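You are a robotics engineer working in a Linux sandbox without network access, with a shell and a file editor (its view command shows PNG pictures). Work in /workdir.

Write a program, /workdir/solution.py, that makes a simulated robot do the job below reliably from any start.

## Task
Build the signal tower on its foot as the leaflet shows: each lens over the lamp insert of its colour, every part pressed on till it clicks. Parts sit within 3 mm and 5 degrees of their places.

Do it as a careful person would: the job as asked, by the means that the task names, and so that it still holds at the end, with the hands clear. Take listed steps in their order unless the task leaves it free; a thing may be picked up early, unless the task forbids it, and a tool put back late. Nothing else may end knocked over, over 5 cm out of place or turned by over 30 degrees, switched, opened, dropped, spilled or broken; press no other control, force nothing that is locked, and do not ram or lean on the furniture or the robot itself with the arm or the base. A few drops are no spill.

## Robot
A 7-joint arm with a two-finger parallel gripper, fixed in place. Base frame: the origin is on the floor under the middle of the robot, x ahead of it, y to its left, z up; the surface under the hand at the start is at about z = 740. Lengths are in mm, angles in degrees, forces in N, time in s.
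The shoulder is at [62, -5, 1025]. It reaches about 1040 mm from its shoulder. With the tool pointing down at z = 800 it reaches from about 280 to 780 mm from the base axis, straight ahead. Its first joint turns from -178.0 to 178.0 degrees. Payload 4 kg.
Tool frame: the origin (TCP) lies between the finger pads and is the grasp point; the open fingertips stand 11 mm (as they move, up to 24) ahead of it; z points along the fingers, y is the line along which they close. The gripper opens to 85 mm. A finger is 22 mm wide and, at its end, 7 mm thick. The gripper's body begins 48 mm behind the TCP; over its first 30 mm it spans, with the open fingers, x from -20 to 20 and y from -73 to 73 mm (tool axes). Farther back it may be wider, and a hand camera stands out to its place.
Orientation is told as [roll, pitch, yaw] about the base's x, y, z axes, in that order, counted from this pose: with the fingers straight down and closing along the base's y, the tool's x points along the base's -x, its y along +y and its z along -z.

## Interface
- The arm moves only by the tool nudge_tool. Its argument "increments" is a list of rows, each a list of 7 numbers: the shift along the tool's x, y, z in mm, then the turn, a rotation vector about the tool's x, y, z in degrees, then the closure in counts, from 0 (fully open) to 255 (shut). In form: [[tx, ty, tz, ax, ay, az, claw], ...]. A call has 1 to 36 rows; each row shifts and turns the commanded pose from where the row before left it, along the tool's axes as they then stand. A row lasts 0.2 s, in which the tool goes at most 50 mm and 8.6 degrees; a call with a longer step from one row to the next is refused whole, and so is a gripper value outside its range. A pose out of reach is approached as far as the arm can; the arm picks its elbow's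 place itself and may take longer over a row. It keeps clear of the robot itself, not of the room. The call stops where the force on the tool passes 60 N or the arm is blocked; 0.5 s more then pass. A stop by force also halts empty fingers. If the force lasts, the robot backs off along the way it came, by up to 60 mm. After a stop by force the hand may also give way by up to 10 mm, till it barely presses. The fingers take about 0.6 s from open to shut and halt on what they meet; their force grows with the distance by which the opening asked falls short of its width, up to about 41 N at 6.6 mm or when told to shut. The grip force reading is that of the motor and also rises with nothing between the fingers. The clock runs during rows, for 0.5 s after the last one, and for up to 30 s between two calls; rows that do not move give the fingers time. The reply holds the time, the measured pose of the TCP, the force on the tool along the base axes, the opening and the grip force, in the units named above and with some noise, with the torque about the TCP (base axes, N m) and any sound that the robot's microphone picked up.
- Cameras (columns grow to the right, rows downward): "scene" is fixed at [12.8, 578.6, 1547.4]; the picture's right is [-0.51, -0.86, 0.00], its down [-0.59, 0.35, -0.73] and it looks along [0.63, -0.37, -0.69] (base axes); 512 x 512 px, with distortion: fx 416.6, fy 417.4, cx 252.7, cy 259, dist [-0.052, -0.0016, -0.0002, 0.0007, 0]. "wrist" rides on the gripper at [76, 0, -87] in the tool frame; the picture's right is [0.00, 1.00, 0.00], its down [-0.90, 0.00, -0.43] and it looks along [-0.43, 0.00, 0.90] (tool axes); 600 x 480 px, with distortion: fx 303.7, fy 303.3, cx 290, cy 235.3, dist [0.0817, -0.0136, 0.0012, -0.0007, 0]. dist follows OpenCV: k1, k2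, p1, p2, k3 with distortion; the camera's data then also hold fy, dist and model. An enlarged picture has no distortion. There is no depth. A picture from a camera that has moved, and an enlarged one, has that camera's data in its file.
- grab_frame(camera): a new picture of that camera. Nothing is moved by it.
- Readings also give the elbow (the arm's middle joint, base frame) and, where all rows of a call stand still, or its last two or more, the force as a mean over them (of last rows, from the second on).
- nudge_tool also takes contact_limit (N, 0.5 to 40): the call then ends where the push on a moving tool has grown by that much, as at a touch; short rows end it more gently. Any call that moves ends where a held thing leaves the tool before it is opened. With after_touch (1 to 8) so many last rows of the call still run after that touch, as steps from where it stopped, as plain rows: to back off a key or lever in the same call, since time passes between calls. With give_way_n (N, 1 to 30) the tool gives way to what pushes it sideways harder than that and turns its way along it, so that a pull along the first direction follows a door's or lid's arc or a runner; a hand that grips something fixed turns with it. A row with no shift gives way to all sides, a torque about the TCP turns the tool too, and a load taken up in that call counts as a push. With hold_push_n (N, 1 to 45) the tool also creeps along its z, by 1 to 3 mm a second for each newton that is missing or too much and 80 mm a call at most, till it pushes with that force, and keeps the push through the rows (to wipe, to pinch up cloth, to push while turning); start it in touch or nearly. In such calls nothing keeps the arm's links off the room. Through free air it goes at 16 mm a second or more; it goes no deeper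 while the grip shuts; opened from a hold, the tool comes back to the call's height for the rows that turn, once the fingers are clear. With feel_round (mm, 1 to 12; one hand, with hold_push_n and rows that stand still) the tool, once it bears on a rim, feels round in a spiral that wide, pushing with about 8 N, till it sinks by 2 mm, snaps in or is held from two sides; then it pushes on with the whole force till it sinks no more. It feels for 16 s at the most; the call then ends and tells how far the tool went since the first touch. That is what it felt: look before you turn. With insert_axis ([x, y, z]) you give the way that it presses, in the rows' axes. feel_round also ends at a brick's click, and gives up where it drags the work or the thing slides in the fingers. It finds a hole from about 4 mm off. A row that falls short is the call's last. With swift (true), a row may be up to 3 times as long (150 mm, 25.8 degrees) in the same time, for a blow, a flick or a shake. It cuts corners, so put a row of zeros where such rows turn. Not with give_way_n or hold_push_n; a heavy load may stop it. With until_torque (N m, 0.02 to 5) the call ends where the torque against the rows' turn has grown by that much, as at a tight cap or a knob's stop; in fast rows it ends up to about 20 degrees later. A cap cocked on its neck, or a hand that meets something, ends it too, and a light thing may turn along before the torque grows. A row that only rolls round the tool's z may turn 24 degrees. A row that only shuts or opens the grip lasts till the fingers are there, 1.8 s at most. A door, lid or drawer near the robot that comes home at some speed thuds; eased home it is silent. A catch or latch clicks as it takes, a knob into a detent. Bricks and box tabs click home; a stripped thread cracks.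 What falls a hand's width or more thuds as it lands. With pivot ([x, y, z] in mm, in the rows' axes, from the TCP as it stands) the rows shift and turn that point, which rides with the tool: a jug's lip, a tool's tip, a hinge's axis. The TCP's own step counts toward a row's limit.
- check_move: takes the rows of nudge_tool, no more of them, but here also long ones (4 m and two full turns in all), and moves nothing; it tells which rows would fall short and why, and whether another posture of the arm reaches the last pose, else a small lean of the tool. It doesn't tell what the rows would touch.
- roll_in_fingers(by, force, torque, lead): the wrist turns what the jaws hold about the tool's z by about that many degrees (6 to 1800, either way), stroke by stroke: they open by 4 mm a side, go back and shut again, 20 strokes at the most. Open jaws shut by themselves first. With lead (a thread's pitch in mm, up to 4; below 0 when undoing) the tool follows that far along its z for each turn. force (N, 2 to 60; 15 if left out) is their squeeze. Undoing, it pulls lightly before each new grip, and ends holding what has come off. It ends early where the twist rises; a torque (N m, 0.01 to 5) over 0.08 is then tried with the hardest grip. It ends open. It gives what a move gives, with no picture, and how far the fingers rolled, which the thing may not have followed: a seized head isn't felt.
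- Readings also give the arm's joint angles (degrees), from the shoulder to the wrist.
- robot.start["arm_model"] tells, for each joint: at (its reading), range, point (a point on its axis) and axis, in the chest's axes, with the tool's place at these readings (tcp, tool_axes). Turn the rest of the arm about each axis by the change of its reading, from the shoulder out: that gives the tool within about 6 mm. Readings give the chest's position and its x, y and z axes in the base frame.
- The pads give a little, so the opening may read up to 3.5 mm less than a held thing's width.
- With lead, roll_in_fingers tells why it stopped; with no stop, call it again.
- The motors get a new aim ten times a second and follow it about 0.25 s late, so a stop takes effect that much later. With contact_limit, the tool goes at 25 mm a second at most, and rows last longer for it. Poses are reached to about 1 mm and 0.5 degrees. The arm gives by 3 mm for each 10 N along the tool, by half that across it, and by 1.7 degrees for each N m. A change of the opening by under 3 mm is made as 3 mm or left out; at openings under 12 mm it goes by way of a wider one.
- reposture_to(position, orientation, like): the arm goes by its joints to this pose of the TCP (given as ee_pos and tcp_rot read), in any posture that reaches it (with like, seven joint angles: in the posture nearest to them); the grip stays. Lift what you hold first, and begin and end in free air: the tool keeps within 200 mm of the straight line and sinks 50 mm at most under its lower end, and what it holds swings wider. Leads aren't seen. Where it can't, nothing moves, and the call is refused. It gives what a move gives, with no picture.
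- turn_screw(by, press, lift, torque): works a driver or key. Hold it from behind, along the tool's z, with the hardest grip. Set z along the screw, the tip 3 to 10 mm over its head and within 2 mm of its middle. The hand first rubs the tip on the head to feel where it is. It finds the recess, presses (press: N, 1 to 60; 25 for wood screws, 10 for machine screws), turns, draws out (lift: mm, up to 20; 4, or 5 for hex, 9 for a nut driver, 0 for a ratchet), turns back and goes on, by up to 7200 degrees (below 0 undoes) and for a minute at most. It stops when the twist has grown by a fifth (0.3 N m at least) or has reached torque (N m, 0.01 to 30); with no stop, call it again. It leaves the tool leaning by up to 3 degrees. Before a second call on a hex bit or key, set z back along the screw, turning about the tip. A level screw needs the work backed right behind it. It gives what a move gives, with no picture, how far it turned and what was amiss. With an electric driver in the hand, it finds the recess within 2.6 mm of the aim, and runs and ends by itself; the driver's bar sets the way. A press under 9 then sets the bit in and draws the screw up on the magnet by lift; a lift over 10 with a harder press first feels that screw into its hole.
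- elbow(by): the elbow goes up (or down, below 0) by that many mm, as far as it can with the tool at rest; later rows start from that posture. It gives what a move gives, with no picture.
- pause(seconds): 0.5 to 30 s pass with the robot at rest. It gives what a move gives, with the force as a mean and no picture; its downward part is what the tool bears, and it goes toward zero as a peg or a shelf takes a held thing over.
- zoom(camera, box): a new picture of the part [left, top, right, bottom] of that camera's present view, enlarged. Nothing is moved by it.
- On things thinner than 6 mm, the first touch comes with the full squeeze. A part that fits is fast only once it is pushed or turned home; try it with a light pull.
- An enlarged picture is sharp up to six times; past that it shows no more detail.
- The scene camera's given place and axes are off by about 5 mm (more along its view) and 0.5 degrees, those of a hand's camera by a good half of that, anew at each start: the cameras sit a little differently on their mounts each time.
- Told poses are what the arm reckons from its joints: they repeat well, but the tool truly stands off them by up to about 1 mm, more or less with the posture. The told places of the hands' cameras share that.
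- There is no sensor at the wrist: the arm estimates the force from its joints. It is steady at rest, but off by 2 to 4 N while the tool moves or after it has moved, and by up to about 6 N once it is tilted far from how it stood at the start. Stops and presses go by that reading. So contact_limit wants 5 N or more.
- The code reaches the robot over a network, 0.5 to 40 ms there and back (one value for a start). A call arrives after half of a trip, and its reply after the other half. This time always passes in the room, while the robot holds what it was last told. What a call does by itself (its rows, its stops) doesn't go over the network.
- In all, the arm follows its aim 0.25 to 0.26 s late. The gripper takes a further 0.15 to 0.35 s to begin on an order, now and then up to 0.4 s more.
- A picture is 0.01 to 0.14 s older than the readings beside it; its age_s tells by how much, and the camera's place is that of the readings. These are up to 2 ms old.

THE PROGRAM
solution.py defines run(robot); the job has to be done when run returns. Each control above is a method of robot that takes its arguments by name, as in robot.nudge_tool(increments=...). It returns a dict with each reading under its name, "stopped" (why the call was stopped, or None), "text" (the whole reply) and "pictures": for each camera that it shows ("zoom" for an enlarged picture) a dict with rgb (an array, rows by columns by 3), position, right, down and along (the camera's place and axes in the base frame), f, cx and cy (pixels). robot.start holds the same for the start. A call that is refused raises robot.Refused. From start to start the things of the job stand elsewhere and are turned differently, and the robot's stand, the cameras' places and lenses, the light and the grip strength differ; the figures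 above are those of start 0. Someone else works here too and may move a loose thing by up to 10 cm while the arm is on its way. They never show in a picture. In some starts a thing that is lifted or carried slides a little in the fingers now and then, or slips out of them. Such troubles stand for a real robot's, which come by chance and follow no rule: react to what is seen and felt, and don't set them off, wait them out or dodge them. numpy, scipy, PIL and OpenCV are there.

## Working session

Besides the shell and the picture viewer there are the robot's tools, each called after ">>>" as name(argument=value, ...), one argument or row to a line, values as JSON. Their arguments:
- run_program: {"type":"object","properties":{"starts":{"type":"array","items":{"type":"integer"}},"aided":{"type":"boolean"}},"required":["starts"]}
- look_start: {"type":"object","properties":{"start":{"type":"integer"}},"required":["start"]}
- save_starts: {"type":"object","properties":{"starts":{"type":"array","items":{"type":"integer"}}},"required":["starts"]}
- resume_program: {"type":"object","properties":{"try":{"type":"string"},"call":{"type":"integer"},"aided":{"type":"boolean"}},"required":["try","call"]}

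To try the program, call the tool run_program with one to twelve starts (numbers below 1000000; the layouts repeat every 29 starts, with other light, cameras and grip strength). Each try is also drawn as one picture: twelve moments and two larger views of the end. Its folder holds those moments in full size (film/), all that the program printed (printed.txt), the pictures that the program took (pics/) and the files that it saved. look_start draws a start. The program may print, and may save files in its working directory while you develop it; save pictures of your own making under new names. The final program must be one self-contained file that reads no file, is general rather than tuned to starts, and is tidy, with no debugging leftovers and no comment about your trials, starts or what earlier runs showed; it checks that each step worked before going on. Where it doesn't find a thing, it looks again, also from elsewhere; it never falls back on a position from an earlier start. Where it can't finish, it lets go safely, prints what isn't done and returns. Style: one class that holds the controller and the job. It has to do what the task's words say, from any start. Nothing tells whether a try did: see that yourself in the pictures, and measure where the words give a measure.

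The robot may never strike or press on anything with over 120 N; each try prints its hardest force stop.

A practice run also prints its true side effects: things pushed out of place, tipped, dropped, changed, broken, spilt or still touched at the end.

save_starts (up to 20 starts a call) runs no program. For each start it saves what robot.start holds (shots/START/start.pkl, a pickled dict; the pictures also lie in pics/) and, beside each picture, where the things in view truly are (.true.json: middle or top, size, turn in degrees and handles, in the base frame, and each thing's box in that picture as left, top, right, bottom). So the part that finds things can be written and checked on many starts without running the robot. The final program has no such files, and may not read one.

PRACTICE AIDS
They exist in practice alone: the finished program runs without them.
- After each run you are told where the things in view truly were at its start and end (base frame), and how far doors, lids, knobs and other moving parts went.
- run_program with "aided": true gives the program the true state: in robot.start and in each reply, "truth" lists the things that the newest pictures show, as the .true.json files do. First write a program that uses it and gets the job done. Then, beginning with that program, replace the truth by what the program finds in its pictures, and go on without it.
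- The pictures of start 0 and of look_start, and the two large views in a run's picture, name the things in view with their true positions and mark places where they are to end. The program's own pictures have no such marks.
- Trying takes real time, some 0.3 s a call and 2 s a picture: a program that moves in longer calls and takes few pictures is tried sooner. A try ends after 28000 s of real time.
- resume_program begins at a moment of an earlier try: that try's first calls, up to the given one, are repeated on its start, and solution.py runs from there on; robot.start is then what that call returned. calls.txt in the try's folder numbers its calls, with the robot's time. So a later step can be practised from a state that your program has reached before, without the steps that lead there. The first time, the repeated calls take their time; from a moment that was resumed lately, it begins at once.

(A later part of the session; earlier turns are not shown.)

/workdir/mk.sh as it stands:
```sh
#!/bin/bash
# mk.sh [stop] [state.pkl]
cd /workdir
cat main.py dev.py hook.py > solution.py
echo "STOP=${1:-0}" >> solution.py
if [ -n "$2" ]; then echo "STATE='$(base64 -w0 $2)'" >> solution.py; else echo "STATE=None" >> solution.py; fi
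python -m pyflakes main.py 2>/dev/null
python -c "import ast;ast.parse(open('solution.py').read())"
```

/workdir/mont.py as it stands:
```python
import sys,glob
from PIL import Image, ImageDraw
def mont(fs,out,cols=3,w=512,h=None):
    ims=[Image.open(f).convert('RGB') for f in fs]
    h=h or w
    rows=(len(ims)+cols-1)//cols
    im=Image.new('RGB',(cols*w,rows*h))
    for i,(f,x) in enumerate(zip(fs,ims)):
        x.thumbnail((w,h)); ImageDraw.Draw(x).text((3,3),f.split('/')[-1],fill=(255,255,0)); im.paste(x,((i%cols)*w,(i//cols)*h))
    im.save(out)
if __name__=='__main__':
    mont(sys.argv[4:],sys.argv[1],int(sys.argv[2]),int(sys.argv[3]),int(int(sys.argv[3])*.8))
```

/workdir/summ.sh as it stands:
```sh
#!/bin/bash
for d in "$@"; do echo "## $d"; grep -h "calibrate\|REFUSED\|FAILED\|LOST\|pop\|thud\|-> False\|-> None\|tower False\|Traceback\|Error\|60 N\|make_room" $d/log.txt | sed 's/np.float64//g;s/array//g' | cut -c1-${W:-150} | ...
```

```bash
cd /workdir && sed -n 1030,1349p main.py; cat hook.py
```

```text
        over_floor = (corners @ up).min() - bases @ up + part.base[2] - floor
        over_base = (corners @ axis).min() - bases @ axis - part.bare if axis[2] < .2 and not by_ends else 4
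        inmost = bases[:, 2] + min(axis[2] * part.height, 0) - part.radius * np.hypot(*axis[:2])
        merit = (np.minimum(overlap, 24) - .3 * np.abs((centre - bases) @ axis - part.middle)
                 - .2 * np.abs(centre[:, 0]) + .3 * np.minimum(tip - centre[:, 2], 10)
                 + .6 * np.minimum(over_floor, 4) + .2 * np.minimum(over_floor, 12)
                 + .5 * np.minimum(over_base, 4) - 8 * (over_base < 0))
        merit[(overlap < 8) | (over_floor < 1.8) | (inmost < tip - 52)] = -np.inf
        if not np.isfinite(merit).any():
            return []
        pulls = [(0, 0, 0), (0, 0, 1.5), *product((-3, -1.3, 1.3, 3), [0], (0, 3))]
        return [Record(part=part, base=bases[i], axis=axis, width=width,
                       cost=2 * max(16 - overlap[i], 0) + 4 * (merit.max() - merit[i]))
                for i in {np.argmax(merit + middles @ pull) for pull in pulls}]

    def plan_grip(self, part, goals):
        """The tool pose for picking a part that also suits putting it down."""
        best, limit, sight = None, np.inf, unit(self.mount.eye)
        leans = sorted(range(-170, 190, 10), key=abs)
        for axis in [turn([0, 1., 0], lean) @ -UP for lean in leans] + [heading(90), heading(-90)]:
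            grips = []
            for rotation in rolls(part.axis, axis):
                tilt, slant = angle_between(rotation[:, 2], -UP), abs(rotation[2, 1])
                cost = tilt ** 2 / 80 + 80 * slant + 2 * max(28 - angle_between(axis, sight), 0)
                for hold in self.holds_of(part, rotation) if tilt < 62 and slant < .55 and cost < limit else ():
                    position = part.base - rotation @ hold.base
                    lowest = position[2] + (hand_points(hold.width) @ rotation[2]).min()
                    grips.append(Record(position=position, rotation=rotation, width=hold.width, hold=hold,
                                        lift=max(self.table + 62 - lowest, 30), cost=cost + hold.cost))
            grip = self.choose(grips, part, [8, 5.5, 3.5, 2], limit)
            place = grip and self.plan_place(grip.hold, goals, limit - grip.cost)
            if place:
                best, limit = grip, grip.cost + place.cost
                best.cost = limit
        return best

    # ------------------------------------------------------------ handling a part
    def pick(self, part, grip):
        """Takes a part, measuring it again at each stage of the way down. True if it is held."""
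        planned = (part.base, part.axis)
        if not self.travel(grip.position + UP * grip.lift, grip.rotation, grip.joints, grip.opening):
            return False
        self.scan()
        for height, tolerance in ((12, 7), (0, 3), (0, 2.5)):
            if part.base is None or not self.inspect(part):
                break
            if np.linalg.norm(part.base - planned[0]) > tolerance or angle_between(part.axis, planned[1]) > 10:
                break
            planned = (part.base, part.axis)
            rotation = swing(grip.rotation @ grip.hold.axis, part.axis) @ grip.rotation
            position = part.base - rotation @ grip.hold.base
            if np.linalg.norm(position - self.position) < 2:
                return self.lift(part, grip)
            if height and self.room_for(position, rotation, [grip.opening], self.obstacles(part)).min() < -.5:
                break
            if not self.move(position + UP * height, rotation, contact_limit=10):
                break
        self.move(self.aim[0] + UP * max(grip.position[2] + grip.lift - self.aim[0][2], 0))
        return False

    def lift(self, part, grip):
        """Shuts the fingers on a part and lifts it; one that slides far is set back. True if it is held."""
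        base, axis = self.rotation.T @ (part.base - self.position), self.rotation.T @ part.axis
        part.taken = len(self.sounds)
        self.grip(0)
        if not -5 < self.opening - grip.width < 3:
            part.base = None
            self.grip(grip.opening)
            self.rise(grip.lift)
            return False
        base[1], axis = grip.hold.base[1], grip.hold.axis if abs(axis[1]) > .7 else unit(axis * [1, 0, 1])
        self.held = Record(part=part, base=base, axis=axis, width=grip.width, score=1)
        self.rise(grip.lift, speed=80)
        if self.measure_held():
            slide = self.held.base - base + (self.held.axis - axis) * part.middle
            if (np.linalg.norm(slide) > 2 + .4 * part.radius
                    and self.lower(Record(base=part.base, axis=part.axis, on_tower=False), grip.lift)):
                self.let_go(grip.opening, grip.lift)
        return self.held is not None

    def measure_held(self):
        """Measures how the held part lies in the fingers, where it may have slid. False if it is gone."""
        if not self.held:
            return False
        held, part = self.held, self.held.part
        x, y, z = self.rotation.T
        for _ in range(2):
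            base, axis = self.held_base(), self.rotation @ held.axis
            middle = base + axis * part.middle
            view = self.look(middle, np.hypot(part.radius, part.height / 2) + 10)
            sight = unit(np.cross(y, np.cross(middle - view.eye, y)))
            others = self.solids_near(middle)
            fits = [self.fit(view, part.segments, [(base, axis)], [2 * np.cross(sight, y), y, 2 * sight],
                             lambda _: [x, 3 * y, z], others)]
            if fits[0].score < min(held.score - .04, .74):
                slides = np.outer(np.arange(-.3, 1.1, .25) * part.radius, y * y[2] - UP)
                for leaning in turn(y, [0, -8, 8, -16, 16, -26, 26, -38, 38]) @ axis:
                    fits.append(self.fit(view, part.segments, [(middle + slide - leaning * part.middle, leaning)
                                                               for slide in slides],
                                         [4 * np.cross(sight, y), y, 4 * sight], lambda _: [x, 5 * y, z], others))
            fit = max(fits, key=lambda fit: fit.score - .004 * angle_between(fit.axis, axis)
                      - .002 * np.linalg.norm(fit.base - base) - .04 * (fit is not fits[0]))
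            if fit.score > .4:
                held.base, held.axis = self.rotation.T @ (fit.base - self.position), self.rotation.T @ fit.axis
                held.score = fit.score
            if fit is fits[0]:
                break
        return True

    def held_base(self):
        return self.position + self.rotation @ self.held.base

    def bring(self, base, axis, **options):
        """Moves the held part to a pose nearby. True if it got there, still held."""
        correction = swing(self.rotation @ self.held.axis, axis)
        shift = base - correction @ self.rotation @ self.held.base - self.position
        return self.move(self.aim[0] + shift, correction @ self.aim[1], **options) and self.held is not None

    def put(self, goals):
        """Carries the held part to a goal and lets it go there."""
        part = self.held.part
        for miss in (0, 0, 2, -2, 4, -4):
            place = self.held and self.plan_place(self.held, goals)
            if not place:
                return
            if not self.travel(place.position + UP * place.lift, place.rotation, place.joints):
                continue
            if self.lower(place.goal, place.lift, miss):
                self.let_go(place.opening, place.lift + 20)
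                return
            if not self.held:
                part.base, part.axis = place.goal.base, place.goal.axis

    def lower(self, goal, lift, miss=0):
        """Lowers the held part to just above its goal; where it is blocked, it is lifted again."""
        base = goal.base
        if self.measure_held() and self.bring(base + UP * lift, goal.axis, contact_limit=10):
            engaged, rest = (self.held.part.sink, 2.2) if goal.on_tower else (4, 1)
            if goal.on_tower:
                from_camera = unit((self.rotation @ (self.held.base - self.mount.eye)) * [1, 1, 0])
                base = base + self.tower_offset(from_camera) + miss * from_camera
            if self.measure_held() and self.bring(base + UP * (engaged + 4), goal.axis, contact_limit=10):
                if self.measure_held() and np.linalg.norm((self.held_base() - base)[:2]) > .5:
                    self.bring(base + UP * (engaged + 3), goal.axis, contact_limit=10)
                for limit, slack in ((8, 4.5), (10, max(.65 * engaged, 4.5))):
                    if self.held:
                        self.bring(base + UP * rest, goal.axis, speed=12, contact_limit=limit)
                    if self.held and self.held_base()[2] < base[2] + slack:
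                        return True
        self.rise(max(base[2] + lift - self.held_base()[2], 0) if self.held else lift)
        return False

    def tower_offset(self, from_camera):
        """How far from its known place the tower is seen, from beside the pose for setting a part on."""
        start, part, offset = self.aim[0], self.held.part, np.zeros(3)
        sideways = self.rotation[:, 1] * [1, 1, 0] * (part.radius + 55)
        segments, base, axis = self.tower()
        for shift in (from_camera * (0 if part.kind == "insert" else 45), sideways, -sideways):
            if any(self.room_for(start + share * shift, self.rotation, [self.opening], self.obstacles()).min() < 4
                   for share in (.5, 1)):
                continue
            if shift.any() and not self.move(start + shift, speed=80) or not self.held:
                break
            fit = self.fit(self.look(self.rim(), 50), segments, [(base, axis)], np.diag([1.5, 1.5, .5]),
                           others=[(part.segments, self.held_base(), self.rotation @ self.held.axis)])
            if fit.score > .6 and fit.seen > .4:
                offset = (fit.base - base) * [1, 1, 0]
                break
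        self.move(start, speed=80)
        return offset

    def let_go(self, opening, lift):
        part = self.held.part
        part.base, part.axis = self.held_base() - UP, self.rotation @ self.held.axis
        self.held = None
        self.grip(opening)
        self.rise(lift)

    def press(self, part):
        """Checks that a part sits on the tower and presses it till it has clicked."""
        top, tip = self.seat(part) + UP * part.height, fingertip(part.thumb)
        options = [Record(position=top - rotation @ [-11 * np.sign(tilt), 0, tip], rotation=rotation,
                          width=part.thumb, lift=30, cost=abs(tilt) + 10 * (tilt < 0))
                   for tilt in (10, 20, 30, 40, -10, -20, -30)
                   for rotation in (tool_frame(tilt, towards) for towards in range(0, 360, 20))]
        pose = self.choose(options, part, [0])
        if not pose or not self.travel(pose.position + UP * pose.lift, pose.rotation, pose.joints):
            return False
        fit = self.fit(self.look(top - UP * part.height / 2, 48), part.segments, [(self.seat(part), UP)],
                       np.diag([2.5, 2.5, 2]), lambda axis: np.eye(3)[:2] * 3, [self.tower()])
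        part.base, part.axis = (fit.base, fit.axis) if fit.score > .45 else (None, None)
        if not self.is_seated(part):
            return False
        self.grip(part.thumb)
        clicked = False
        for force in PRESS_FORCES:
            if not self.move(pose.position + UP * 4.5, contact_limit=8):
                break
            start = len(self.sounds)
            self.push(force, 3.5, till_click=part.thumb and not self.heard("pop", self.last_press))
            clicked = self.heard("snap", part.taken) and not self.heard("pop", start)
            if clicked:
                self.last_press = len(self.sounds)
                break
        self.rise(pose.lift + 10)
        return clicked

    def push(self, force, gap, till_click):
        """Pushes straight down from a gap above, and eases off the same way.

        The tool is aimed along the arm's give, so that it doesn't pull sideways.
        """
        give, resting, start = self.give(), self.force[2], len(self.sounds)
        way = -give * (force - 5 + gap / give[2])
        self.move(self.aim[0] + way, speed=15, rest=3)
        for _ in range(3):
            missing = force - abs(self.force[2] - resting)
            if missing < 2 or till_click and self.heard("snap", start):
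                break
            step = -give * min(missing, 8)
            self.move(self.aim[0] + step, speed=15, rest=3)
            way = way + step
        self.move(self.aim[0] - way, speed=25, rest=3)

    # ------------------------------------------------------------ the job
    def prepare(self):
        """Finds the foot and the leaflet, measures the foot, and then finds the parts."""
        if not self.survey([self.foot], least=3):
            raise RuntimeError("the foot was not found")
        self.place_leaflet()
        self.calibrate()
        for part in self.parts:
            part.base = None
        self.survey(self.parts, least=3)
        places = [thing.base[:2] for thing in self.parts + [self.foot] if thing.base is not None]
        self.area = cv2.convexHull(np.array(places, np.float32))

    def find(self, part):
        """Looks for a part from where the hand is, and then from all over the table."""
        if part.base is None and self.visit(self.position + UP * 60, self.rotation):
            self.scan()
        if part.base is None and not self.survey([part]):
            raise RuntimeError(f"the {part.name} was not found")

    def fetch(self, part, aside=False):
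        """Brings a part to the tower, or to a free spot for a better grip. False if it offers no grip."""
        goals = self.goals(part, aside)
        grip = self.plan_grip(part, goals)
        if grip and self.pick(part, grip):
            self.put(goals)
            if self.held:
                self.put(self.goals(part, aside=True))
            if self.held:
                raise RuntimeError(f"the {part.name} could not be put down")
        return grip is not None

    def make_room(self, part):
        """Takes a closer look at a part that is hemmed in, and if need be moves a neighbour aside."""
        for side in (0, 45, -45, 90, -90):
            rotation = tool_frame(30, azimuth(part.base) + side)
            if self.visit(part.base - rotation[:, 2] * 130, rotation):
                self.scan()
                break
        if part.base is None or self.plan_grip(part, self.goals(part, aside=False)):
            return
        others = [(np.linalg.norm(other.base - part.base), other) for other in self.loose()
                  if other is not part and other.base is not None]
        if not any(self.fetch(other, aside=True) for distance, other in sorted(others, key=lambda pair: pair[0])
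                   if distance < 120):
            raise RuntimeError(f"there is no way to grip the {part.name}")

    def clear_foot(self):
        """Moves those parts away from the foot that the tower would hem in once it has grown."""
        for count, _ in product(range(2, len(self.parts)), range(3)):
            part = self.parts[count]
            if part.base is not None and np.linalg.norm(part.base - self.foot.base) < 120:
                self.built = self.parts[:count]
                grip = self.plan_grip(part, self.goals(part, aside=False))
                self.built = []
                if not grip or grip.cost > 260:
                    self.fetch(part, aside=True)

    def advance(self):
        """Makes one try at the next part. After a joint has popped, the top part is checked again."""
        part = self.parts[len(self.built)]
        self.find(part)
        on_tower = self.floor_at(part.base + part.axis * part.middle) > self.table + HOLDER_HEIGHT
        if self.built and not on_tower and self.heard("pop", self.last_press):
            self.built.pop()
        elif not self.is_seated(part) and not self.fetch(part):
            self.make_room(part)
        elif self.is_seated(part) and self.press(part):
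            self.built.append(part)

    def withdraw(self):
        """Lays down what is still held and takes the hand away."""
        if self.held:
            self.move(self.aim[0] - UP * (self.position[2] - self.table), contact_limit=8)
        if self.held:
            self.let_go(self.held.width + 10, 60)
        self.visit(heading(azimuth(self.middle)) * 450 + UP * (self.table + 360), tool_frame(10, azimuth(self.middle)))

    def build(self):
        try:
            self.prepare()
            self.clear_foot()
            for _ in range(TRIES):
                if len(self.built) < len(self.parts):
                    self.advance()
            if len(self.built) < len(self.parts):
                raise RuntimeError("the tries are used up")
        except (RuntimeError, self.robot.Refused) as trouble:
            print(f"Stopped: {trouble}. Not mounted: {', '.join(p.name for p in self.parts[len(self.built):])}.")
        else:
            print("The tower is built; every part has clicked home.")
        self.withdraw()


def run(robot):
    TowerBuilder(robot).build()
# logging harness
import traceback, base64, os
np.set_printoptions(precision=1,suppress=True,linewidth=250)
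LOG=open('log.txt','w'); ST=Record(t=0,n=0,truth={},pic=0,depth=0,b=None)
def log(*a): print(f'[{ST.n} {ST.t:.0f}]'+' '*ST.depth,*a,file=LOG,flush=True)
def tkey(name): w=name.split(); return w[0]+' '+w[-1]
def note_truth(r):
    for x in r.get('truth') or []:
        if isinstance(x,dict) and 'name' in x: ST.truth[tkey(x['name'])]=(ST.n,x)
class Spy:
    def __init__(s,r): s.r=r; s.start=r.start; s.Refused=r.Refused; note_truth(r.start)
    def __getattr__(s,name):
        def call(**kw):
            try: r=getattr(s.r,name)(**kw)
            except s.r.Refused as e: log('  REFUSED',name,np.round(kw.get('like',0)),str(e)[:80]); raise
            ST.k=getattr(ST,'k',0)+(name in('zoom','grab_frame')); ST.n+=1; ST.t=r.get('time_s',ST.t); note_truth(r); ST.last=r
            if name=='reposture_to': log('  .repost',np.round(kw['like']),'dq',np.abs(np.array(r['joint angles'])-kw['like']).max().round(0),'err',np.array(r['ee_pos'])-kw['position'],r.get('heard') or '',r['stopped'] or '')
            if name=='nudge_tool':
                inc=np.array(kw['increments']); e=np.array(r['ee_pos'])-ST.b.aim[0]
                if r.get('heard') or r['stopped'] or np.linalg.norm(e)>1.5 or not inc[:,:6].any():
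                    log('  .nudge',len(inc),'at',np.array(r['ee_pos']),'err',e,'F',r.get('mean force',r['force']),'w',r['grip_width'],('HEARD '+str(r['heard'])) if r.get('heard') else '',(r['stopped'] or '')[:70])
            return r
        return call
def terr(part,base,axis):
    t=ST.truth.get(part.name)
    if not t or base is None or ST.n-t[0]>1: return ''
    m=t[1]['centre']
    return f'TERR {base+axis*part.height/2-np.array(m)}'
def wrap(name,fmt=None,pre=None):
    f=getattr(TowerBuilder,name)
    def g(self,*a,**k):
        if pre: log(name,pre(self,*a,**k))
        t=time.process_time(); ST.depth+=bool(pre)
        try: r=f(self,*a,**k)
        finally: ST.depth-=bool(pre)
        if fmt:
            try: s=fmt(self,r,*a,**k)
            except Exception as e: s=f'HOOK {e!r}'
            if s is not None: log(name,'->',s,f'cpu{time.process_time()-t:.1f}' if time.process_time()-t>1.5 else '')
        return r
    setattr(TowerBuilder,name,g)
def lean(axis): return round(np.degrees(np.arctan2(axis[0],-axis[2])),1)
def f_fit(self,r,view,seg,guesses,shifts,turns=None,others=()):
    ST.fit=r
    if not view.dist.any() and SAVE:
        ST.pic+=1; im=overlay(self,view,[(seg,r.base,r.axis)]); cv2.putText(im,f'{ST.n} {r.score:.2f} {r.seen:.2f}',(5,25),0,.8,(0,255,255),2)
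        cv2.imwrite(f'f{ST.n:04d}.jpg',im)
        import sys; fr=sys._getframe(2); tag=fr.f_code.co_name if fr.f_code.co_name!='fit_resting' else 'inspect'
        with open('fits.pkl','ab') as fh: pickle.dump(dict(k=ST.k,n=ST.n,tag=tag,state={k:getattr(self,k) for k in('position','rotation','opening','mount_shift','mount_turn','white','joints')},seg=seg,guesses=guesses,shifts=shifts,turns=[(turns or (lambda a:[]))(a) for b,a in guesses],others=others,result=r,truth=ST.last.get('truth')),fh)
def f_scan(self,r):
    if SAVE:
        v=ST.whole; im=overlay(self,v,[(p.segments,p.base,p.axis) for p in self.loose()+[self.foot] if p.base is not None])
        if self.leaflet: outline_of(self,v,im,self.leaflet_distance,z=740)
        if self.holder: outline_of(self,v,im,block(*self.holder,760),z=756)
        if self.plate_yaw is not None: outline_of(self,v,im,block(self.foot.base,self.plate_yaw,55,45,760),z=748)
        cv2.imwrite(f's{ST.n:04d}.jpg',im)
    return 'unknown: '+','.join(p.name for p in self.loose()+[self.foot] if p.base is None)
def f_look(self,r,at=None,radius=0):
    if at is None: ST.whole=r
    if 'ee_pos' in ST.last and np.linalg.norm(np.array(ST.last['ee_pos'])-self.position)>.35: return f'drift {np.array(ST.last["ee_pos"])-self.position}'
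def fs(): return f'sc {ST.fit.score:.2f}/{ST.fit.seen:.2f}'
def pose(o): return f'pos {o.position} tilt {angle_between(o.rotation[:,2],-UP):.0f} q {o.joints.round()} cost {o.cost:.0f} open {o.opening}' if o else None
SAVE=True
wrap('fit',f_fit); wrap('scan',f_scan); wrap('look',f_look)
wrap('inspect',lambda s,r,p,*a,**k:f'{p.name} {fs()} {ST.fit.base} {ST.fit.axis.round(2).tolist()} {terr(p,p.base,p.axis)}')
wrap('calibrate',lambda s,r:f'foot {s.foot.base} shift {s.mount_shift} turn {np.degrees(s.mount_turn).round(2).tolist()} plate {s.plate_yaw} leaflet {s.leaflet} holder {s.holder}')
wrap('prepare',lambda s,r:' '.join(f'\n    {p.name} {p.base} {p.axis}' for p in s.parts))
wrap('plan_grip',lambda s,r,p,g:f'{p.name} {pose(r)}'+(f' lean {lean(r.hold.axis)} base {r.hold.base} y {r.hold.axis[1]:.0f}' if r else ''))
wrap('measure_held',lambda s,r:f'{fs()} base {s.held.base} lean {lean(s.held.axis)} y {np.degrees(s.held.axis[1]):.1f} {terr(s.held.part,s.held_base(),s.rotation@s.held.axis)}' if r else 'LOST')
wrap('tower_offset',lambda s,r,*a:f'{fs()} {r}')
wrap('travel',lambda s,r,p,R,q,*a:None if r else f'FAILED {p} {q.round()}')
wrap('pick',lambda s,r,*a:r,lambda s,p,g:p.name)
wrap('put',None,lambda s,g:'')
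wrap('lower',lambda s,r,g,*a:f'{r} '+(f'{s.held_base()-g.base}' if s.held else 'LOST'),lambda s,g,l,m=0:f'{g.base} tower {g.on_tower} tilt {angle_between(s.rotation[:,2],-UP):.0f} q {s.joints.round()}')
wrap('press',lambda s,r,p,*a:f'{r} {fs()} {ST.fit.base-s.seat(p)} tilt {angle_between(ST.fit.axis,UP):.1f}',lambda s,p,*a:p.name)
wrap('push',None,lambda s,f,g,till_click:f'{f} {till_click} give {s.give().round(2).tolist()} F0 {s.force} tilt {angle_between(s.rotation[:,2],-UP):.0f}')
def snapshot(s):
    p=s.parts[len(s.built)]
    if STOP and len(s.built)>=STOP: raise RuntimeError('dev stop')
    d={k:v for k,v in vars(s).items() if k not in('robot','last_view','paper','clear_foot','prepare')}
    pickle.dump((d,ST.n),open(f'state{ST.n:04d}.pkl','wb')); return '===== '+p.name
wrap('advance',None,snapshot); wrap('clear_foot',None,lambda s:''); wrap('make_room',None,lambda s,p:p.name); wrap('survey',lambda s,r,*a,**k:r,lambda s,*a,**k:'')
def run(robot):
    spy=Spy(robot)
    if STATE:
        b=TowerBuilder.__new__(TowerBuilder); d,ST.n=pickle.loads(base64.b64decode(STATE)); vars(b).update(d); b.robot=spy; b.paper=[]; ST.b=b
        b.prepare=b.clear_foot=lambda:None
    else: ST.b=b=TowerBuilder(spy)
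    try: b.build()
    except Exception: log(traceback.format_exc()); print(traceback.format_exc()[-150:])
    print('time',ST.t,'calls',ST.n,'cpu',round(time.process_time()))
```

```bash
cd /workdir && ./mk.sh && cp main.py tmp/main_v2.py && df -h . | tail -1 && du -sh runs
```

```text
/dev/vda        252G  2.2G   79G   3% /
761M	runs
```

>>> run_program(
  starts=[1,3,4,7,8,9],
  aided=true,
)

```text
start 1: the program ran to its end; ended at 574 s after 391 calls; force stops 0; side effects: none; picture: runs/025_start1/film.png
truly, at the start (base frame, mm): blue lamp insert middle [524.0, -90.0, 750.0], turned 53.0 degrees; blue tower lens middle [643.0, 525.0, 765.0], turned 77.0 degrees; green lamp insert middle [743.0, 91.0, 750.0], turned -23.0 degrees; green tower lens middle [416.0, 427.0, 765.0], turned 153.0 degrees; orange lamp insert middle [443.0, 209.0, 750.0], turned -8.0 degrees; orange tower lens middle [652.0, 658.0, 765.0], turned 34.0 degrees; red lamp insert middle [726.0, -40.0, 750.0], turned -108.0 degrees; red tower lens middle [437.0, 532.0, 765.0], turned -152.0 degrees; black tower buzzer middle [465.0, 319.0, 758.0], turned -54.0 degrees; grey tower cap middle [750.0, 185.0, 749.0], turned 67.0 degrees; insert holder middle [560.0, 110.0, 748.0], turned -90.0 degrees
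truly, at the end (base frame, mm): blue tower lens middle [590.0, 350.0, 811.0], turned 62.0 degrees; green tower lens middle [590.0, 350.0, 854.0], turned 148.0 degrees; orange tower lens middle [590.0, 350.0, 898.0], turned 93.0 degrees; red tower lens middle [590.0, 350.0, 941.0], turned 178.0 degrees; black tower buzzer middle [590.0, 350.0, 977.0], turned -69.0 degrees; grey tower cap middle [590.0, 350.0, 999.0], turned 83.0 degrees; insert holder middle [560.0, 110.0, 748.0], turned -90.0 degrees
The tower is built; every part has clicked home.
time 573.5 calls 384 cpu 61

start 3: the program ran to its end; ended at 511 s after 353 calls; force stops 0; side effects: none; picture: runs/025_start3/film.png
truly, at the start (base frame, mm): blue lamp insert middle [678.0, 95.0, 750.0], turned -84.0 degrees; blue tower lens middle [763.0, 102.0, 765.0], turned -87.0 degrees; green lamp insert middle [568.0, -48.0, 750.0], turned 78.0 degrees; green tower lens middle [691.0, -96.0, 765.0], turned -51.0 degrees; orange lamp insert middle [644.0, -389.0, 750.0], turned -104.0 degrees; orange tower lens middle [465.0, 291.0, 765.0], turned 136.0 degrees; red lamp insert middle [663.0, -196.0, 750.0], turned 35.0 degrees; red tower lens middle [440.0, 132.0, 765.0], turned 31.0 degrees; black tower buzzer middle [606.0, 180.0, 758.0], turned -6.0 degrees; grey tower cap middle [795.0, -124.0, 749.0], turned -168.0 degrees
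truly, at the end (base frame, mm): blue tower lens middle [590.0, 50.0, 811.0], turned -103.0 degrees; green tower lens middle [590.0, 50.0, 854.0], turned -36.0 degrees; orange tower lens middle [590.0, 50.0, 897.0], turned 105.0 degrees; red tower lens middle [590.0, 50.0, 941.0], turned 15.0 degrees; black tower buzzer middle [590.0, 50.0, 979.0], turned -22.0 degrees; grey tower cap middle [795.0, -124.0, 749.0], turned -168.0 degrees; insert holder middle [560.0, -190.0, 748.0], turned -90.0 degrees
Stopped: the black buzzer could not be put down. Not mounted: black buzzer, grey cap.
time 511.3 calls 345 cpu 62

start 4: the program ran to its end; ended at 606 s after 375 calls; force stops 0; side effects: none; picture: runs/025_start4/film.png
truly, at the start (base frame, mm): blue lamp insert middle [532.0, -222.0, 750.0], turned 162.0 degrees; blue tower lens middle [751.0, 349.0, 765.0], turned 80.0 degrees; green lamp insert middle [688.0, 117.0, 750.0], turned 161.0 degrees; green tower lens middle [530.0, 337.0, 765.0], turned -129.0 degrees; orange lamp insert middle [689.0, -119.0, 750.0], turned 142.0 degrees; orange tower lens middle [612.0, 504.0, 765.0], turned 10.0 degrees; red lamp insert middle [748.0, 77.0, 750.0], turned 82.0 degrees; red tower lens middle [637.0, 370.0, 765.0], turned -157.0 degrees; black tower buzzer middle [636.0, 233.0, 758.0], turned 74.0 degrees; grey tower cap middle [363.0, -1.0, 749.0], turned -92.0 degrees; insert holder middle [560.0, -90.0, 748.0], turned -90.0 degrees
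truly, at the end (base frame, mm): blue tower lens middle [590.0, 150.0, 811.0], turned 64.0 degrees; green tower lens middle [590.0, 150.0, 854.0], turned -145.0 degrees; orange tower lens middle [590.0, 150.0, 898.0], turned -19.0 degrees; red tower lens middle [590.0, 150.0, 941.0], turned -172.0 degrees; black tower buzzer middle [590.0, 150.0, 977.0], turned 44.0 degrees; grey tower cap middle [363.0, -1.0, 749.0], turned -92.0 degrees; insert holder middle [560.0, -90.0, 748.0], turned -90.0 degrees
Stopped: there is no way to grip the grey cap. Not mounted: grey cap.
time 605.9 calls 374 cpu 74

start 7: the program ran to its end; ended at 551 s after 376 calls; force stops 0; side effects: none; picture: runs/025_start7/film.png
truly, at the start (base frame, mm): blue lamp insert middle [504.0, 11.0, 750.0], turned 85.0 degrees; blue tower lens middle [752.0, 201.0, 765.0], turned 2.0 degrees; green lamp insert middle [801.0, 124.0, 750.0], turned 68.0 degrees; green tower lens middle [583.0, 378.0, 765.0], turned -35.0 degrees; orange lamp insert middle [727.0, 3.0, 750.0], turned 11.0 degrees; orange tower lens middle [703.0, 286.0, 765.0], turned 134.0 degrees; red lamp insert middle [397.0, -13.0, 750.0], turned -145.0 degrees; red tower lens middle [655.0, 527.0, 765.0], turned -22.0 degrees; black tower buzzer middle [479.0, 196.0, 758.0], turned -142.0 degrees; grey tower cap middle [387.0, -143.0, 749.0], turned 128.0 degrees
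truly, at the end (base frame, mm): blue tower lens middle [590.0, 150.0, 811.0], turned -7.0 degrees; green tower lens middle [590.0, 150.0, 854.0], turned -52.0 degrees; orange tower lens middle [590.0, 150.0, 898.0], turned 128.0 degrees; red tower lens middle [590.0, 150.0, 941.0], turned -52.0 degrees; black tower buzzer middle [590.0, 150.0, 977.0], turned -155.0 degrees; grey tower cap middle [590.0, 150.0, 999.0], turned 176.0 degrees; insert holder middle [560.0, -90.0, 748.0], turned -90.0 degrees
The tower is built; every part has clicked home.
time 551.2 calls 373 cpu 64

start 8: the program ran to its end; ended at 690 s after 459 calls; force stops 0; side effects: none; picture: runs/025_start8/film.png
truly, at the start (base frame, mm): blue lamp insert middle [737.0, 133.0, 750.0], turned -175.0 degrees; blue tower lens middle [751.0, 244.0, 765.0], turned 107.0 degrees; green lamp insert middle [442.0, -31.0, 750.0], turned 180.0 degrees; green tower lens middle [575.0, 615.0, 765.0], turned -35.0 degrees; orange lamp insert middle [792.0, 136.0, 750.0], turned -178.0 degrees; orange tower lens middle [511.0, 260.0, 765.0], turned 101.0 degrees; red lamp insert middle [535.0, 95.0, 750.0], turned 132.0 degrees; red tower lens middle [460.0, 469.0, 765.0], turned 152.0 degrees; black tower buzzer middle [777.0, -91.0, 758.0], turned -84.0 degrees; grey tower cap middle [535.0, -114.0, 749.0], turned -110.0 degrees; insert holder middle [610.0, 60.0, 748.0], turned -90.0 degrees
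truly, at the end (base frame, mm): blue tower lens middle [640.0, 300.0, 811.0], turned 120.0 degrees; green tower lens middle [640.0, 300.0, 854.0], turned -49.0 degrees; orange tower lens middle [640.0, 300.0, 898.0], turned 104.0 degrees; red tower lens middle [640.0, 300.0, 941.0], turned 135.0 degrees; black tower buzzer middle [640.0, 300.0, 977.0], turned -41.0 degrees; grey tower cap middle [640.0, 300.0, 999.0], turned -109.0 degrees; insert holder middle [610.0, 60.0, 748.0], turned -90.0 degrees
The tower is built; every part has clicked home.
time 690.0 calls 453 cpu 79

start 9: the program ran to its end; ended at 557 s after 388 calls; force stops 0; side effects: none; picture: runs/025_start9/film.png
truly, at the start (base frame, mm): blue lamp insert middle [437.0, -557.0, 750.0], turned -31.0 degrees; blue tower lens middle [608.0, -80.0, 765.0], turned -170.0 degrees; green lamp insert middle [505.0, -139.0, 750.0], turned 52.0 degrees; green tower lens middle [728.0, 5.0, 765.0], turned 141.0 degrees; orange lamp insert middle [409.0, -274.0, 750.0], turned 35.0 degrees; orange tower lens middle [916.0, -4.0, 765.0], turned 11.0 degrees; red lamp insert middle [627.0, -435.0, 750.0], turned -64.0 degrees; red tower lens middle [791.0, -190.0, 765.0], turned 70.0 degrees; black tower buzzer middle [609.0, -322.0, 758.0], turned 3.0 degrees; grey tower cap middle [556.0, -528.0, 749.0], turned -52.0 degrees
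truly, at the end (base frame, mm): blue tower lens middle [629.0, -205.0, 811.0], turned -171.0 degrees; green tower lens middle [629.0, -205.0, 854.0], turned 111.0 degrees; orange tower lens middle [629.0, -205.0, 898.0], turned 11.0 degrees; red tower lens middle [629.0, -205.0, 941.0], turned 70.0 degrees; black tower buzzer middle [629.0, -205.0, 977.0], turned 33.0 degrees; grey tower cap middle [629.0, -205.0, 999.0], turned -22.0 degrees; insert holder middle [438.0, -354.0, 748.0], turned -135.0 degrees
The tower is built; every part has clicked home.
time 557.4 calls 379 cpu 64
```

```bash
cd /workdir && N=40 ./summ.sh runs/025* | grep -v REFUSED; tail -40 runs/025_start3/log.txt | cut -c1-220; tail -22 runs/025_start4/log.txt | cut -c1-220
```

```text
## runs/025_start1
[22 63] calibrate -> foot [590.4 350.8 740.6] shift [0.7 0.6 0.9] turn [-0.12, 0.29, 0.25] plate 90 leaflet (([818.7, 602.6, 740. ]), (-0.096742572141
[143 238]  pick -> False 
## runs/025_start3
[23 67] calibrate -> foot [588.4  50.1 741.3] shift [-0.7 -3.1  3.8] turn [0.03, 0.18, 0.23] plate 90 leaflet (([853.4, 149.5, 740. ]), (10.5018331082
[340 503]   lower -> False [-5.5 -0.3 34. ] cpu3.5
## runs/025_start4
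[23 76] calibrate -> foot [589.1 149.1 740.7] shift [-0.2  2.3  0.4] turn [0.31, -0.32, -0.17] plate 90 leaflet (([867.8, 347.5, 740. ]), (10.85678822
[349 550]  pick -> False cpu1.8
[364 575]  pick -> False 
[369 585]  make_room grey cap
## runs/025_start7
[23 72] calibrate -> foot [589.7 151.3 740.8] shift [2.8 3.1 0.1] turn [0.06, 0.12, -0.16] plate 90 leaflet (([864.4, 349.3, 740. ]), (3.0852231424649
## runs/025_start8
[22 64] calibrate -> foot [639.3 301.1 740.5] shift [ 2.1 -1.7 -3.2] turn [-0.11, 0.36, -0.02] plate 90 leaflet (([875.6, 440.8, 740. ]), (-11.9199157
[56 122]   lower [454.4 162.2 750.5] tower False tilt 10 q [ 22.  35.  -1. 101.   0.  53.  -2.]
[70 142]  pick -> False cpu1.6
[218 359]   lower [462.4 -10.9 750.5] tower False tilt 20 q [-0. 40.  1. 95. -1. 65.  1.]
[310 492]   travel -> FAILED [623.  290.9 964. ] [ 25.  36.   0. 126.   6. -52.  -2.] 
## runs/025_start9
[23 65] calibrate -> foot [ 630.2 -204.9  741.1] shift [ 0.1  2.4 -4.4] turn [-0.01, 0.06, -0.21] plate 45 leaflet (([ 940.2, -301.7,  740. ]), (-35.1
[300 452]    tower_offset -> sc 0.76/1.00 [ 0.2 -0.   0. ] 
[301 452]    measure_held -> sc 0.74/0.93 base [ 0.4  0.  38.8] lean 1.2 y 0.0 TERR [-2.3 -0.5  0.7] 
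[303 455]    measure_held -> sc 0.80/0.93 base [ 0.1  0.2 38.9] lean 1.1 y -0.1 TERR [-2.8  0.5  0.4] 
[305 458]   lower -> True [-0.2  0.1  1.9] cpu2.5
[306 459]     .nudge 1 at [588.   50.2 957.5] err [-0.   0.5  0. ] F [-3.1, -1.43, 0.8] w 64.3  
[307 460]  press red lens
[308 462]     .repost [ 6. 25.  0. 79.  1. 66. -6.] dq 1.0 err [-0.3  0.2  0.1]  
[310 463]     .nudge 1 at [ 594.8   50.3 1021.8] err [-0.3  0.2  0.1] F [-1.81, -1.89, -0.38] w 24.5  
[311 465]   push 27 True give [0.1, 0.01, 0.66] F0 [ 0.1 -0.7  0.7] tilt 10
[312 468]      .nudge 10 at [594.5  50.  991.9] err [ 2.   0.2 13.8] F [-1.55, -1.04, 21.19] w 24.7  
[313 469]      .nudge 5 at [594.7  50.5 991. ] err [0.8 0.6 3.4] F [-3.29, -1.08, 25.31] w 24.7 HEARD snap 
[314 471]      .nudge 8 at [595.8  50.9 995.9] err [ -2.1   0.1 -17.5] F [-1.49, -3.0, 0.35] w 24.5  
[315 472]  press -> True sc 0.77/1.00 [ 0.2 -0.2  1.3] tilt 1.1 
[315 472] advance ===== black buzzer
[315 472]  plan_grip -> black buzzer pos [605.3 181.3 765.5] tilt 0 q [18. 48.  0. 76.  0. 56. -3.] cost 37 open 70 lean 0.0 base [ 0.   0.  24.2] y 0 
[315 472]  pick black buzzer
[316 474]     .nudge 1 at [ 595.3   50.5 1036.3] err [-0.5 -0.4  0.4] F [0.54, -1.04, -1.03] w 70.1  
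[317 476]     .repost [18. 39.  0. 63.  0. 78. -3.] dq 0.0 err [ 0.1 -0.1  0.9]  
[319 478]   scan -> unknown:  
[320 478]   inspect -> black buzzer sc 0.89/1.00 [604.1 180.6 741.5] [0.0, 0.0, 1.0] TERR [-1.9  0.6  2. ] 
[322 482]   inspect -> black buzzer sc 0.86/1.00 [604.2 180.5 741.5] [0.0, 0.0, 1.0] TERR [-1.8  0.5  2. ] 
[324 483]   inspect -> black buzzer sc 0.81/0.98 [604.3 180.4 741.5] [0.0, 0.0, 1.0] TERR [-1.7  0.4  2. ] 
[325 485]     .nudge 1 at [603.7 180.1 766. ] err [-0.5 -0.4  0.3] F [-0.79, -1.05, 1.07] w 54.0  
[327 486]   measure_held -> sc 0.91/0.87 base [ 0.8 -0.3 24.3] lean -0.3 y -0.2 TERR [-1.4 -0.1  1.8] 
[327 486]  pick -> True 
[327 486]  put 
[329 491]     .repost [ -0.  34. -15.  37.   9. 110. -10.] dq 2.0 err [-0.5 -0.6  0.2]  
[330 493]   lower [588.4  50.1 959.3] tower True tilt 0 q [ -2.  33. -13.  68.   7.  80. -10.]
[332 493]    measure_held -> sc 0.88/0.75 base [ 6.9 -0.5 11.4] lean -35.9 y -0.3 TERR [-6.2  0.6 10.7] cpu1.5
[333 496]      .nudge 9 at [ 588.1   50.1 1009. ] err [-1.4 -0.1  2.8] F [0.4, -1.4, 0.0] w 54.0  
[336 500]    tower_offset -> sc 0.80/0.60 [-0.3 -0.2  0. ] 
[338 500]    measure_held -> sc 0.69/0.69 base [-5.4  0.6 13.3] lean -17.6 y -0.8 TERR [-7.6  0.1 15.2] 
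[339 502]      .nudge 3 at [592.4  50.  998.7] err [-5.3  0.  17.2] F [0.7, -0.3, -0.7] w 54.0  stopped in row 2: the force on the tool changed by as much as was aske
[340 503]   lower -> False [-5.5 -0.3 34. ] cpu3.5
[340 503]  put 
[341 505]   .nudge 10 at [592.5  50.2 997.8] err [  0.1   0.2 256.5] F [-0.2, -0.2, 0.2] w 54.0  stopped in row 1: the force on the tool changed by as much as was aske
[342 506]   .nudge 1 at [592.5  50.2 997.9] err [0.  0.  0.1] F [-0.27, -0.17, 0.35] w 64.3  
[343 507]   .nudge 4 at [ 590.3   50.  1039.5] err [ -2.2  -0.2 -18.3] F [-1.1, -0.5, 0.6] w 64.3  
[344 508]   .nudge 1 at [ 590.3   50.1 1039.6] err [0.  0.1 0.1] F [-1.12, -0.46, 0.73] w 85.2  
[345 511]   .repost [-0.  3.  0. 94. -0. 73.  0.] dq 1.0 err [-0.4  0.2  0.4]  
[360 566]  survey -> True cpu3.6
[360 566]  plan_grip -> grey cap pos [ 847.4 -572.   774.5] tilt 60 q [-32.  82.   0.  28.  51.  17. -57.] cost 382 open 35 lean 109.4 base [-0.   9.5 13.5] y -1 
[360 566]  pick grey cap
[361 569]     .nudge 1 at [ 506.7 -214.2 1080.9] err [ 0.1 -0.2  0.2] F [-1.15, -0.42, -0.65] w 35.3  
[362 573]     .repost [-32.  82.   0.  28.  51.  17. -57.] dq 4.0 err [-0.1 -0.5 -0.5]  
[363 573]   scan -> unknown: grey cap 
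[364 575]     .nudge 2 at [ 847.4 -572.3  824. ] err [-0.  -0.3 -0.3] F [-2.75, -0.98, -0.16] w 35.3  
[364 575]  pick -> False 
[364 575] advance ===== grey cap
[365 576]    .nudge 1 at [ 847.6 -572.1  824.7] err [ 0.2 -0.1  0.4] F [-2.54, -0.78, -0.67] w 85.1  
[366 579]    .nudge 3 at [ 847.1 -571.4  877.2] err [-0.3  0.9 -6.8] F [-1.8, -1.2, -0.6] w 85.1  
[367 579]  scan -> unknown: grey cap 
[367 579]  survey 
[368 585]     .repost [  6.   1.   0. 113.   2.  26.  -2.] dq 2.0 err [-0.1  0.2  0.4]  
[369 585]   scan -> unknown:  
[369 585]  survey -> True 
[369 585]  plan_grip -> grey cap None 
[369 585]  make_room grey cap
[370 595]     .repost [ -39.   10.  -60.  118. -155.  -29.  154.] dq 6.0 err [ 0.3  0.1 -0.2]  
[372 598]   scan -> unknown:  
[372 598]   plan_grip -> grey cap None 
[374 606]   .repost [ 6.  3.  0. 94.  0. 73. -1.] dq 6.0 err [0.1 0.1 0.2]  
```

```bash
cd /workdir && ls runs/025_start3 | tail -50 | tr '\n' ' '; python mont.py tmp/m1.png 3 500 runs/025_start3/f0327.jpg runs/025_start3/f0332.jpg runs/025_start3/f0338.jpg; awk -F'[][ ]' '$2>=340 && $2<=362' runs/025_start4/log.txt | cut -c1-200; grep -A11 "prepare ->" runs/025_start4/log.txt; ls runs/025_start4/s0*.jpg | tr '\n' ' '
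```

```text
f0285.jpg f0287.jpg f0289.jpg f0292.jpg f0296.jpg f0299.jpg f0301.jpg f0303.jpg f0309.jpg f0320.jpg f0322.jpg f0324.jpg f0327.jpg f0331.jpg f0332.jpg f0335.jpg f0337.jpg f0338.jpg film film.png fits.pkl log.txt pics printed.txt s0002.jpg s0004.jpg s0006.jpg s0029.jpg s0031.jpg s0033.jpg s0035.jpg s0038.jpg s0078.jpg s0111.jpg s0150.jpg s0183.jpg s0216.jpg s0248.jpg s0284.jpg s0319.jpg solution.py state0035.pkl state0075.pkl state0107.pkl state0147.pkl state0180.pkl state0213.pkl state0245.pkl state0280.pkl state0315.pkl [340 532]      .nudge 10 at [ 595.2  151.6 1021. ] err [ 1.7  0.8 14.1] F [-0.23, -0.77, 19.47] w 0.0 HEARD snap 
[341 534]      .nudge 5 at [ 595.2  151.6 1021. ] err [0.5 0.2 5.3] F [-0.47, -0.95, 26.07] w 0.0  
[342 536]      .nudge 8 at [ 596.4  151.3 1025.2] err [ -1.2  -1.  -19.8] F [-0.43, -0.34, -2.14] w 0.0  
[343 537]  press -> True sc 0.91/1.00 [ 0.3 -0.1  1.8] tilt 0.2 
[343 537] advance ===== grey cap
[343 537]  plan_grip -> grey cap pos [587.4 221.5 783.1] tilt 20 q [34. 49.  0. 77. 24. 58. 72.] cost 296 open 70 lean -110.0 base [ 7.  -0.  14.1] y 0 
[343 537]  pick grey cap
[344 540]     .nudge 1 at [ 595.9  151.3 1065.2] err [-0.5  0.   0. ] F [-0.06, 0.92, -2.46] w 70.3  
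[345 545]     .repost [34. 38.  0. 57. 20. 88. 84.] dq 2.0 err [-0.2  0.2  0.1]  
[348 548]   inspect -> grey cap sc 0.51/0.79 [ 761.6 -179.4  767.4] [0.94, 0.33, 0.01]  
[348 548]   scan -> unknown: grey cap 
[349 550]     .nudge 2 at [587.2 221.4 825.4] err [-0.2 -0.1 -0.1] F [-1.69, -0.05, 0.03] w 70.3  
[349 550]  pick -> False cpu1.8
[349 550] advance ===== grey cap
[351 552]    .nudge 1 at [587.3 221.6 865.2] err [-0.1  0.1 -0.3] F [0.59, -0.33, -1.99] w 85.1  
[353 553]  scan -> unknown: grey cap 
[353 553]  survey 
[355 561]     .repost [  6.   1.   0. 113.   2.  26.  -2.] dq 5.0 err [-0.2 -0.1  0.5]  
[357 561]   inspect -> grey cap sc 0.40/1.00 [559.5  94.9 774.4] [0.61, 0.79, 0.05]  
[357 561]   scan -> unknown: grey cap cpu1.9
[358 566]     .repost [-27.   1.   0. 113.  -7.  26.   9.] dq 21.0 err [-0.2 -0.7 -0. ]  
[360 566]   inspect -> grey cap sc 0.66/1.00 [ 848.5 -587.1  767.8] [0.73, 0.68, -0.0] TERR [ 492.4 -579.6   18.7] 
[360 566]   scan -> unknown:  
[360 566]  survey -> True cpu3.6
[360 566]  plan_grip -> grey cap pos [ 847.4 -572.   774.5] tilt 60 q [-32.  82.   0.  28.  51.  17. -57.] cost 382 open 35 lean 109.4 base [-0.   9.5 13.5] y -1 
[360 566]  pick grey cap
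[361 569]     .nudge 1 at [ 506.7 -214.2 1080.9] err [ 0.1 -0.2  0.2] F [-1.15, -0.42, -0.65] w 35.3  
[362 573]     .repost [-32.  82.   0.  28.  51.  17. -57.] dq 4.0 err [-0.1 -0.5 -0.5]  
[34 95] prepare -> 
    blue insert [ 514.3 -217.2  749.8] [ 1.  -0.3  0. ] 
    blue lens [750.5 349.  740.7] [0. 0. 1.] 
    green insert [671.1 123.4 750.2] [ 0.9 -0.3 -0. ] 
    green lens [530.1 337.3 740.7] [0. 0. 1.] 
    orange insert [ 674.9 -108.   751. ] [ 0.8 -0.6 -0. ] 
    orange lens [611.7 504.6 740.7] [0. 0. 1.] 
    red insert [749.4  94.3 750.4] [-0.1 -1.  -0. ] 
    red lens [637.1 370.5 740.7] [0. 0. 1.] 
    black buzzer [635.3 232.9 740.7] [0. 0. 1.] 
    grey cap [910.8 160.2 740.7] [0. 0. 1.] cpu18.8
[34 95] clear_foot 
runs/025_start4/s0002.jpg runs/025_start4/s0004.jpg runs/025_start4/s0006.jpg runs/025_start4/s0029.jpg runs/025_start4/s0032.jpg runs/025_start4/s0034.jpg runs/025_start4/s0037.jpg runs/025_start4/s0075.jpg runs/025_start4/s0105.jpg runs/025_start4/s0142.jpg runs/025_start4/s0174.jpg runs/025_start4/s0211.jpg runs/025_start4/s0243.jpg runs/025_start4/s0280.jpg runs/025_start4/s0314.jpg runs/025_start4/s0348.jpg runs/025_start4/s0353.jpg runs/025_start4/s0357.jpg runs/025_start4/s0360.jpg runs/025_start4/s0363.jpg runs/025_start4/s0367.jpg runs/025_start4/s0369.jpg runs/025_start4/s0372.jpg 
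```

View /workdir/tmp/m1.png

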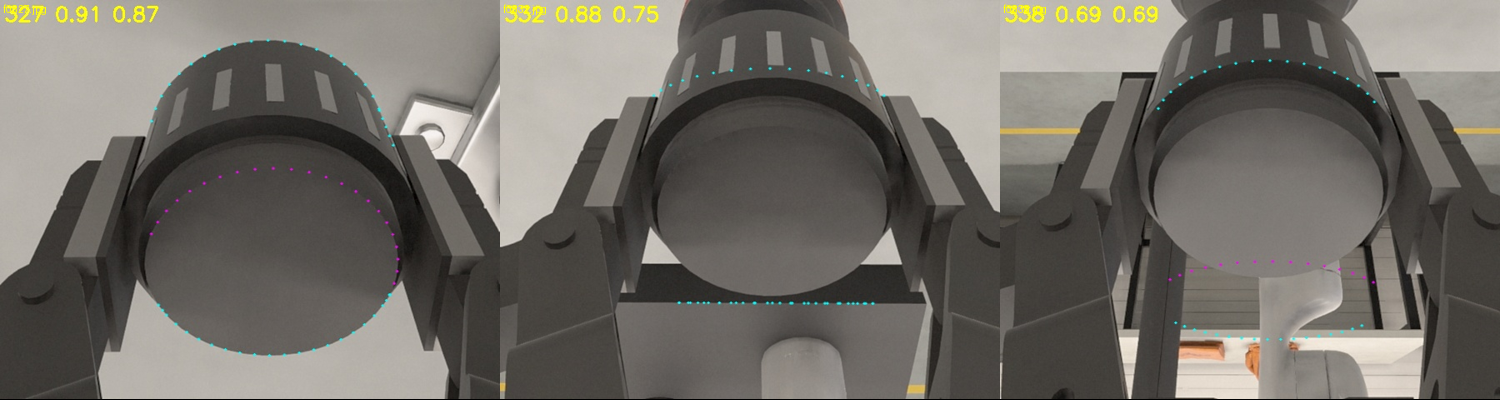

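```bash
cd /workdir && d=runs/025_start4; python mont.py tmp/m1.png 3 600 $d/s0029.jpg $d/s0032.jpg $d/s0034.jpg $d/s0280.jpg $d/s0357.jpg $d/s0360.jpg $d/s0369.jpg $d/s0314.jpg $d/s0372.jpg; grep -n "inspect -> grey\|scan ->" $d/log.txt | cut -c1-160 | head -30
```

```text
3:[2 8]  scan -> unknown: blue insert,orange lens cpu3.3
5:[4 13]  scan -> unknown: orange lens 
7:[6 18]  scan -> unknown: grey cap cpu1.7
23:[29 81]  inspect -> grey cap sc 0.46/0.81 [571.5 181.1 777. ] [-0.37, 0.92, -0.09]  
24:[29 81]  scan -> unknown: blue insert,orange lens,grey cap cpu5.4
27:[32 90]  scan -> unknown: orange lens,grey cap cpu2.1
29:[34 95]  scan -> unknown:  
54:[37 106]   scan -> unknown:  
85:[75 165]   scan -> unknown:  
112:[105 205]   scan -> unknown:  
141:[142 262]   scan -> unknown:  
169:[174 301]   scan -> unknown:  
198:[211 362]   scan -> unknown:  
225:[243 405]   scan -> unknown: grey cap 
256:[280 458]   scan -> unknown: grey cap 
283:[314 499]   inspect -> grey cap sc 0.61/0.72 [587.2 222.9 766.3] [0.43, -0.9, 0.02] TERR [228.3 215.7  18.6] 
284:[314 499]   scan -> unknown:  cpu1.8
313:[348 548]   inspect -> grey cap sc 0.51/0.79 [ 761.6 -179.4  767.4] [0.94, 0.33, 0.01]  
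314:[348 548]   scan -> unknown: grey cap 
319:[353 553]  scan -> unknown: grey cap 
322:[357 561]   inspect -> grey cap sc 0.40/1.00 [559.5  94.9 774.4] [0.61, 0.79, 0.05]  
323:[357 561]   scan -> unknown: grey cap cpu1.9
325:[360 566]   inspect -> grey cap sc 0.66/1.00 [ 848.5 -587.1  767.8] [0.73, 0.68, -0.0] TERR [ 492.4 -579.6   18.7] 
326:[360 566]   scan -> unknown:  
332:[363 573]   scan -> unknown: grey cap 
338:[367 579]  scan -> unknown: grey cap 
341:[369 585]   scan -> unknown:  
346:[372 598]   scan -> unknown:  
```

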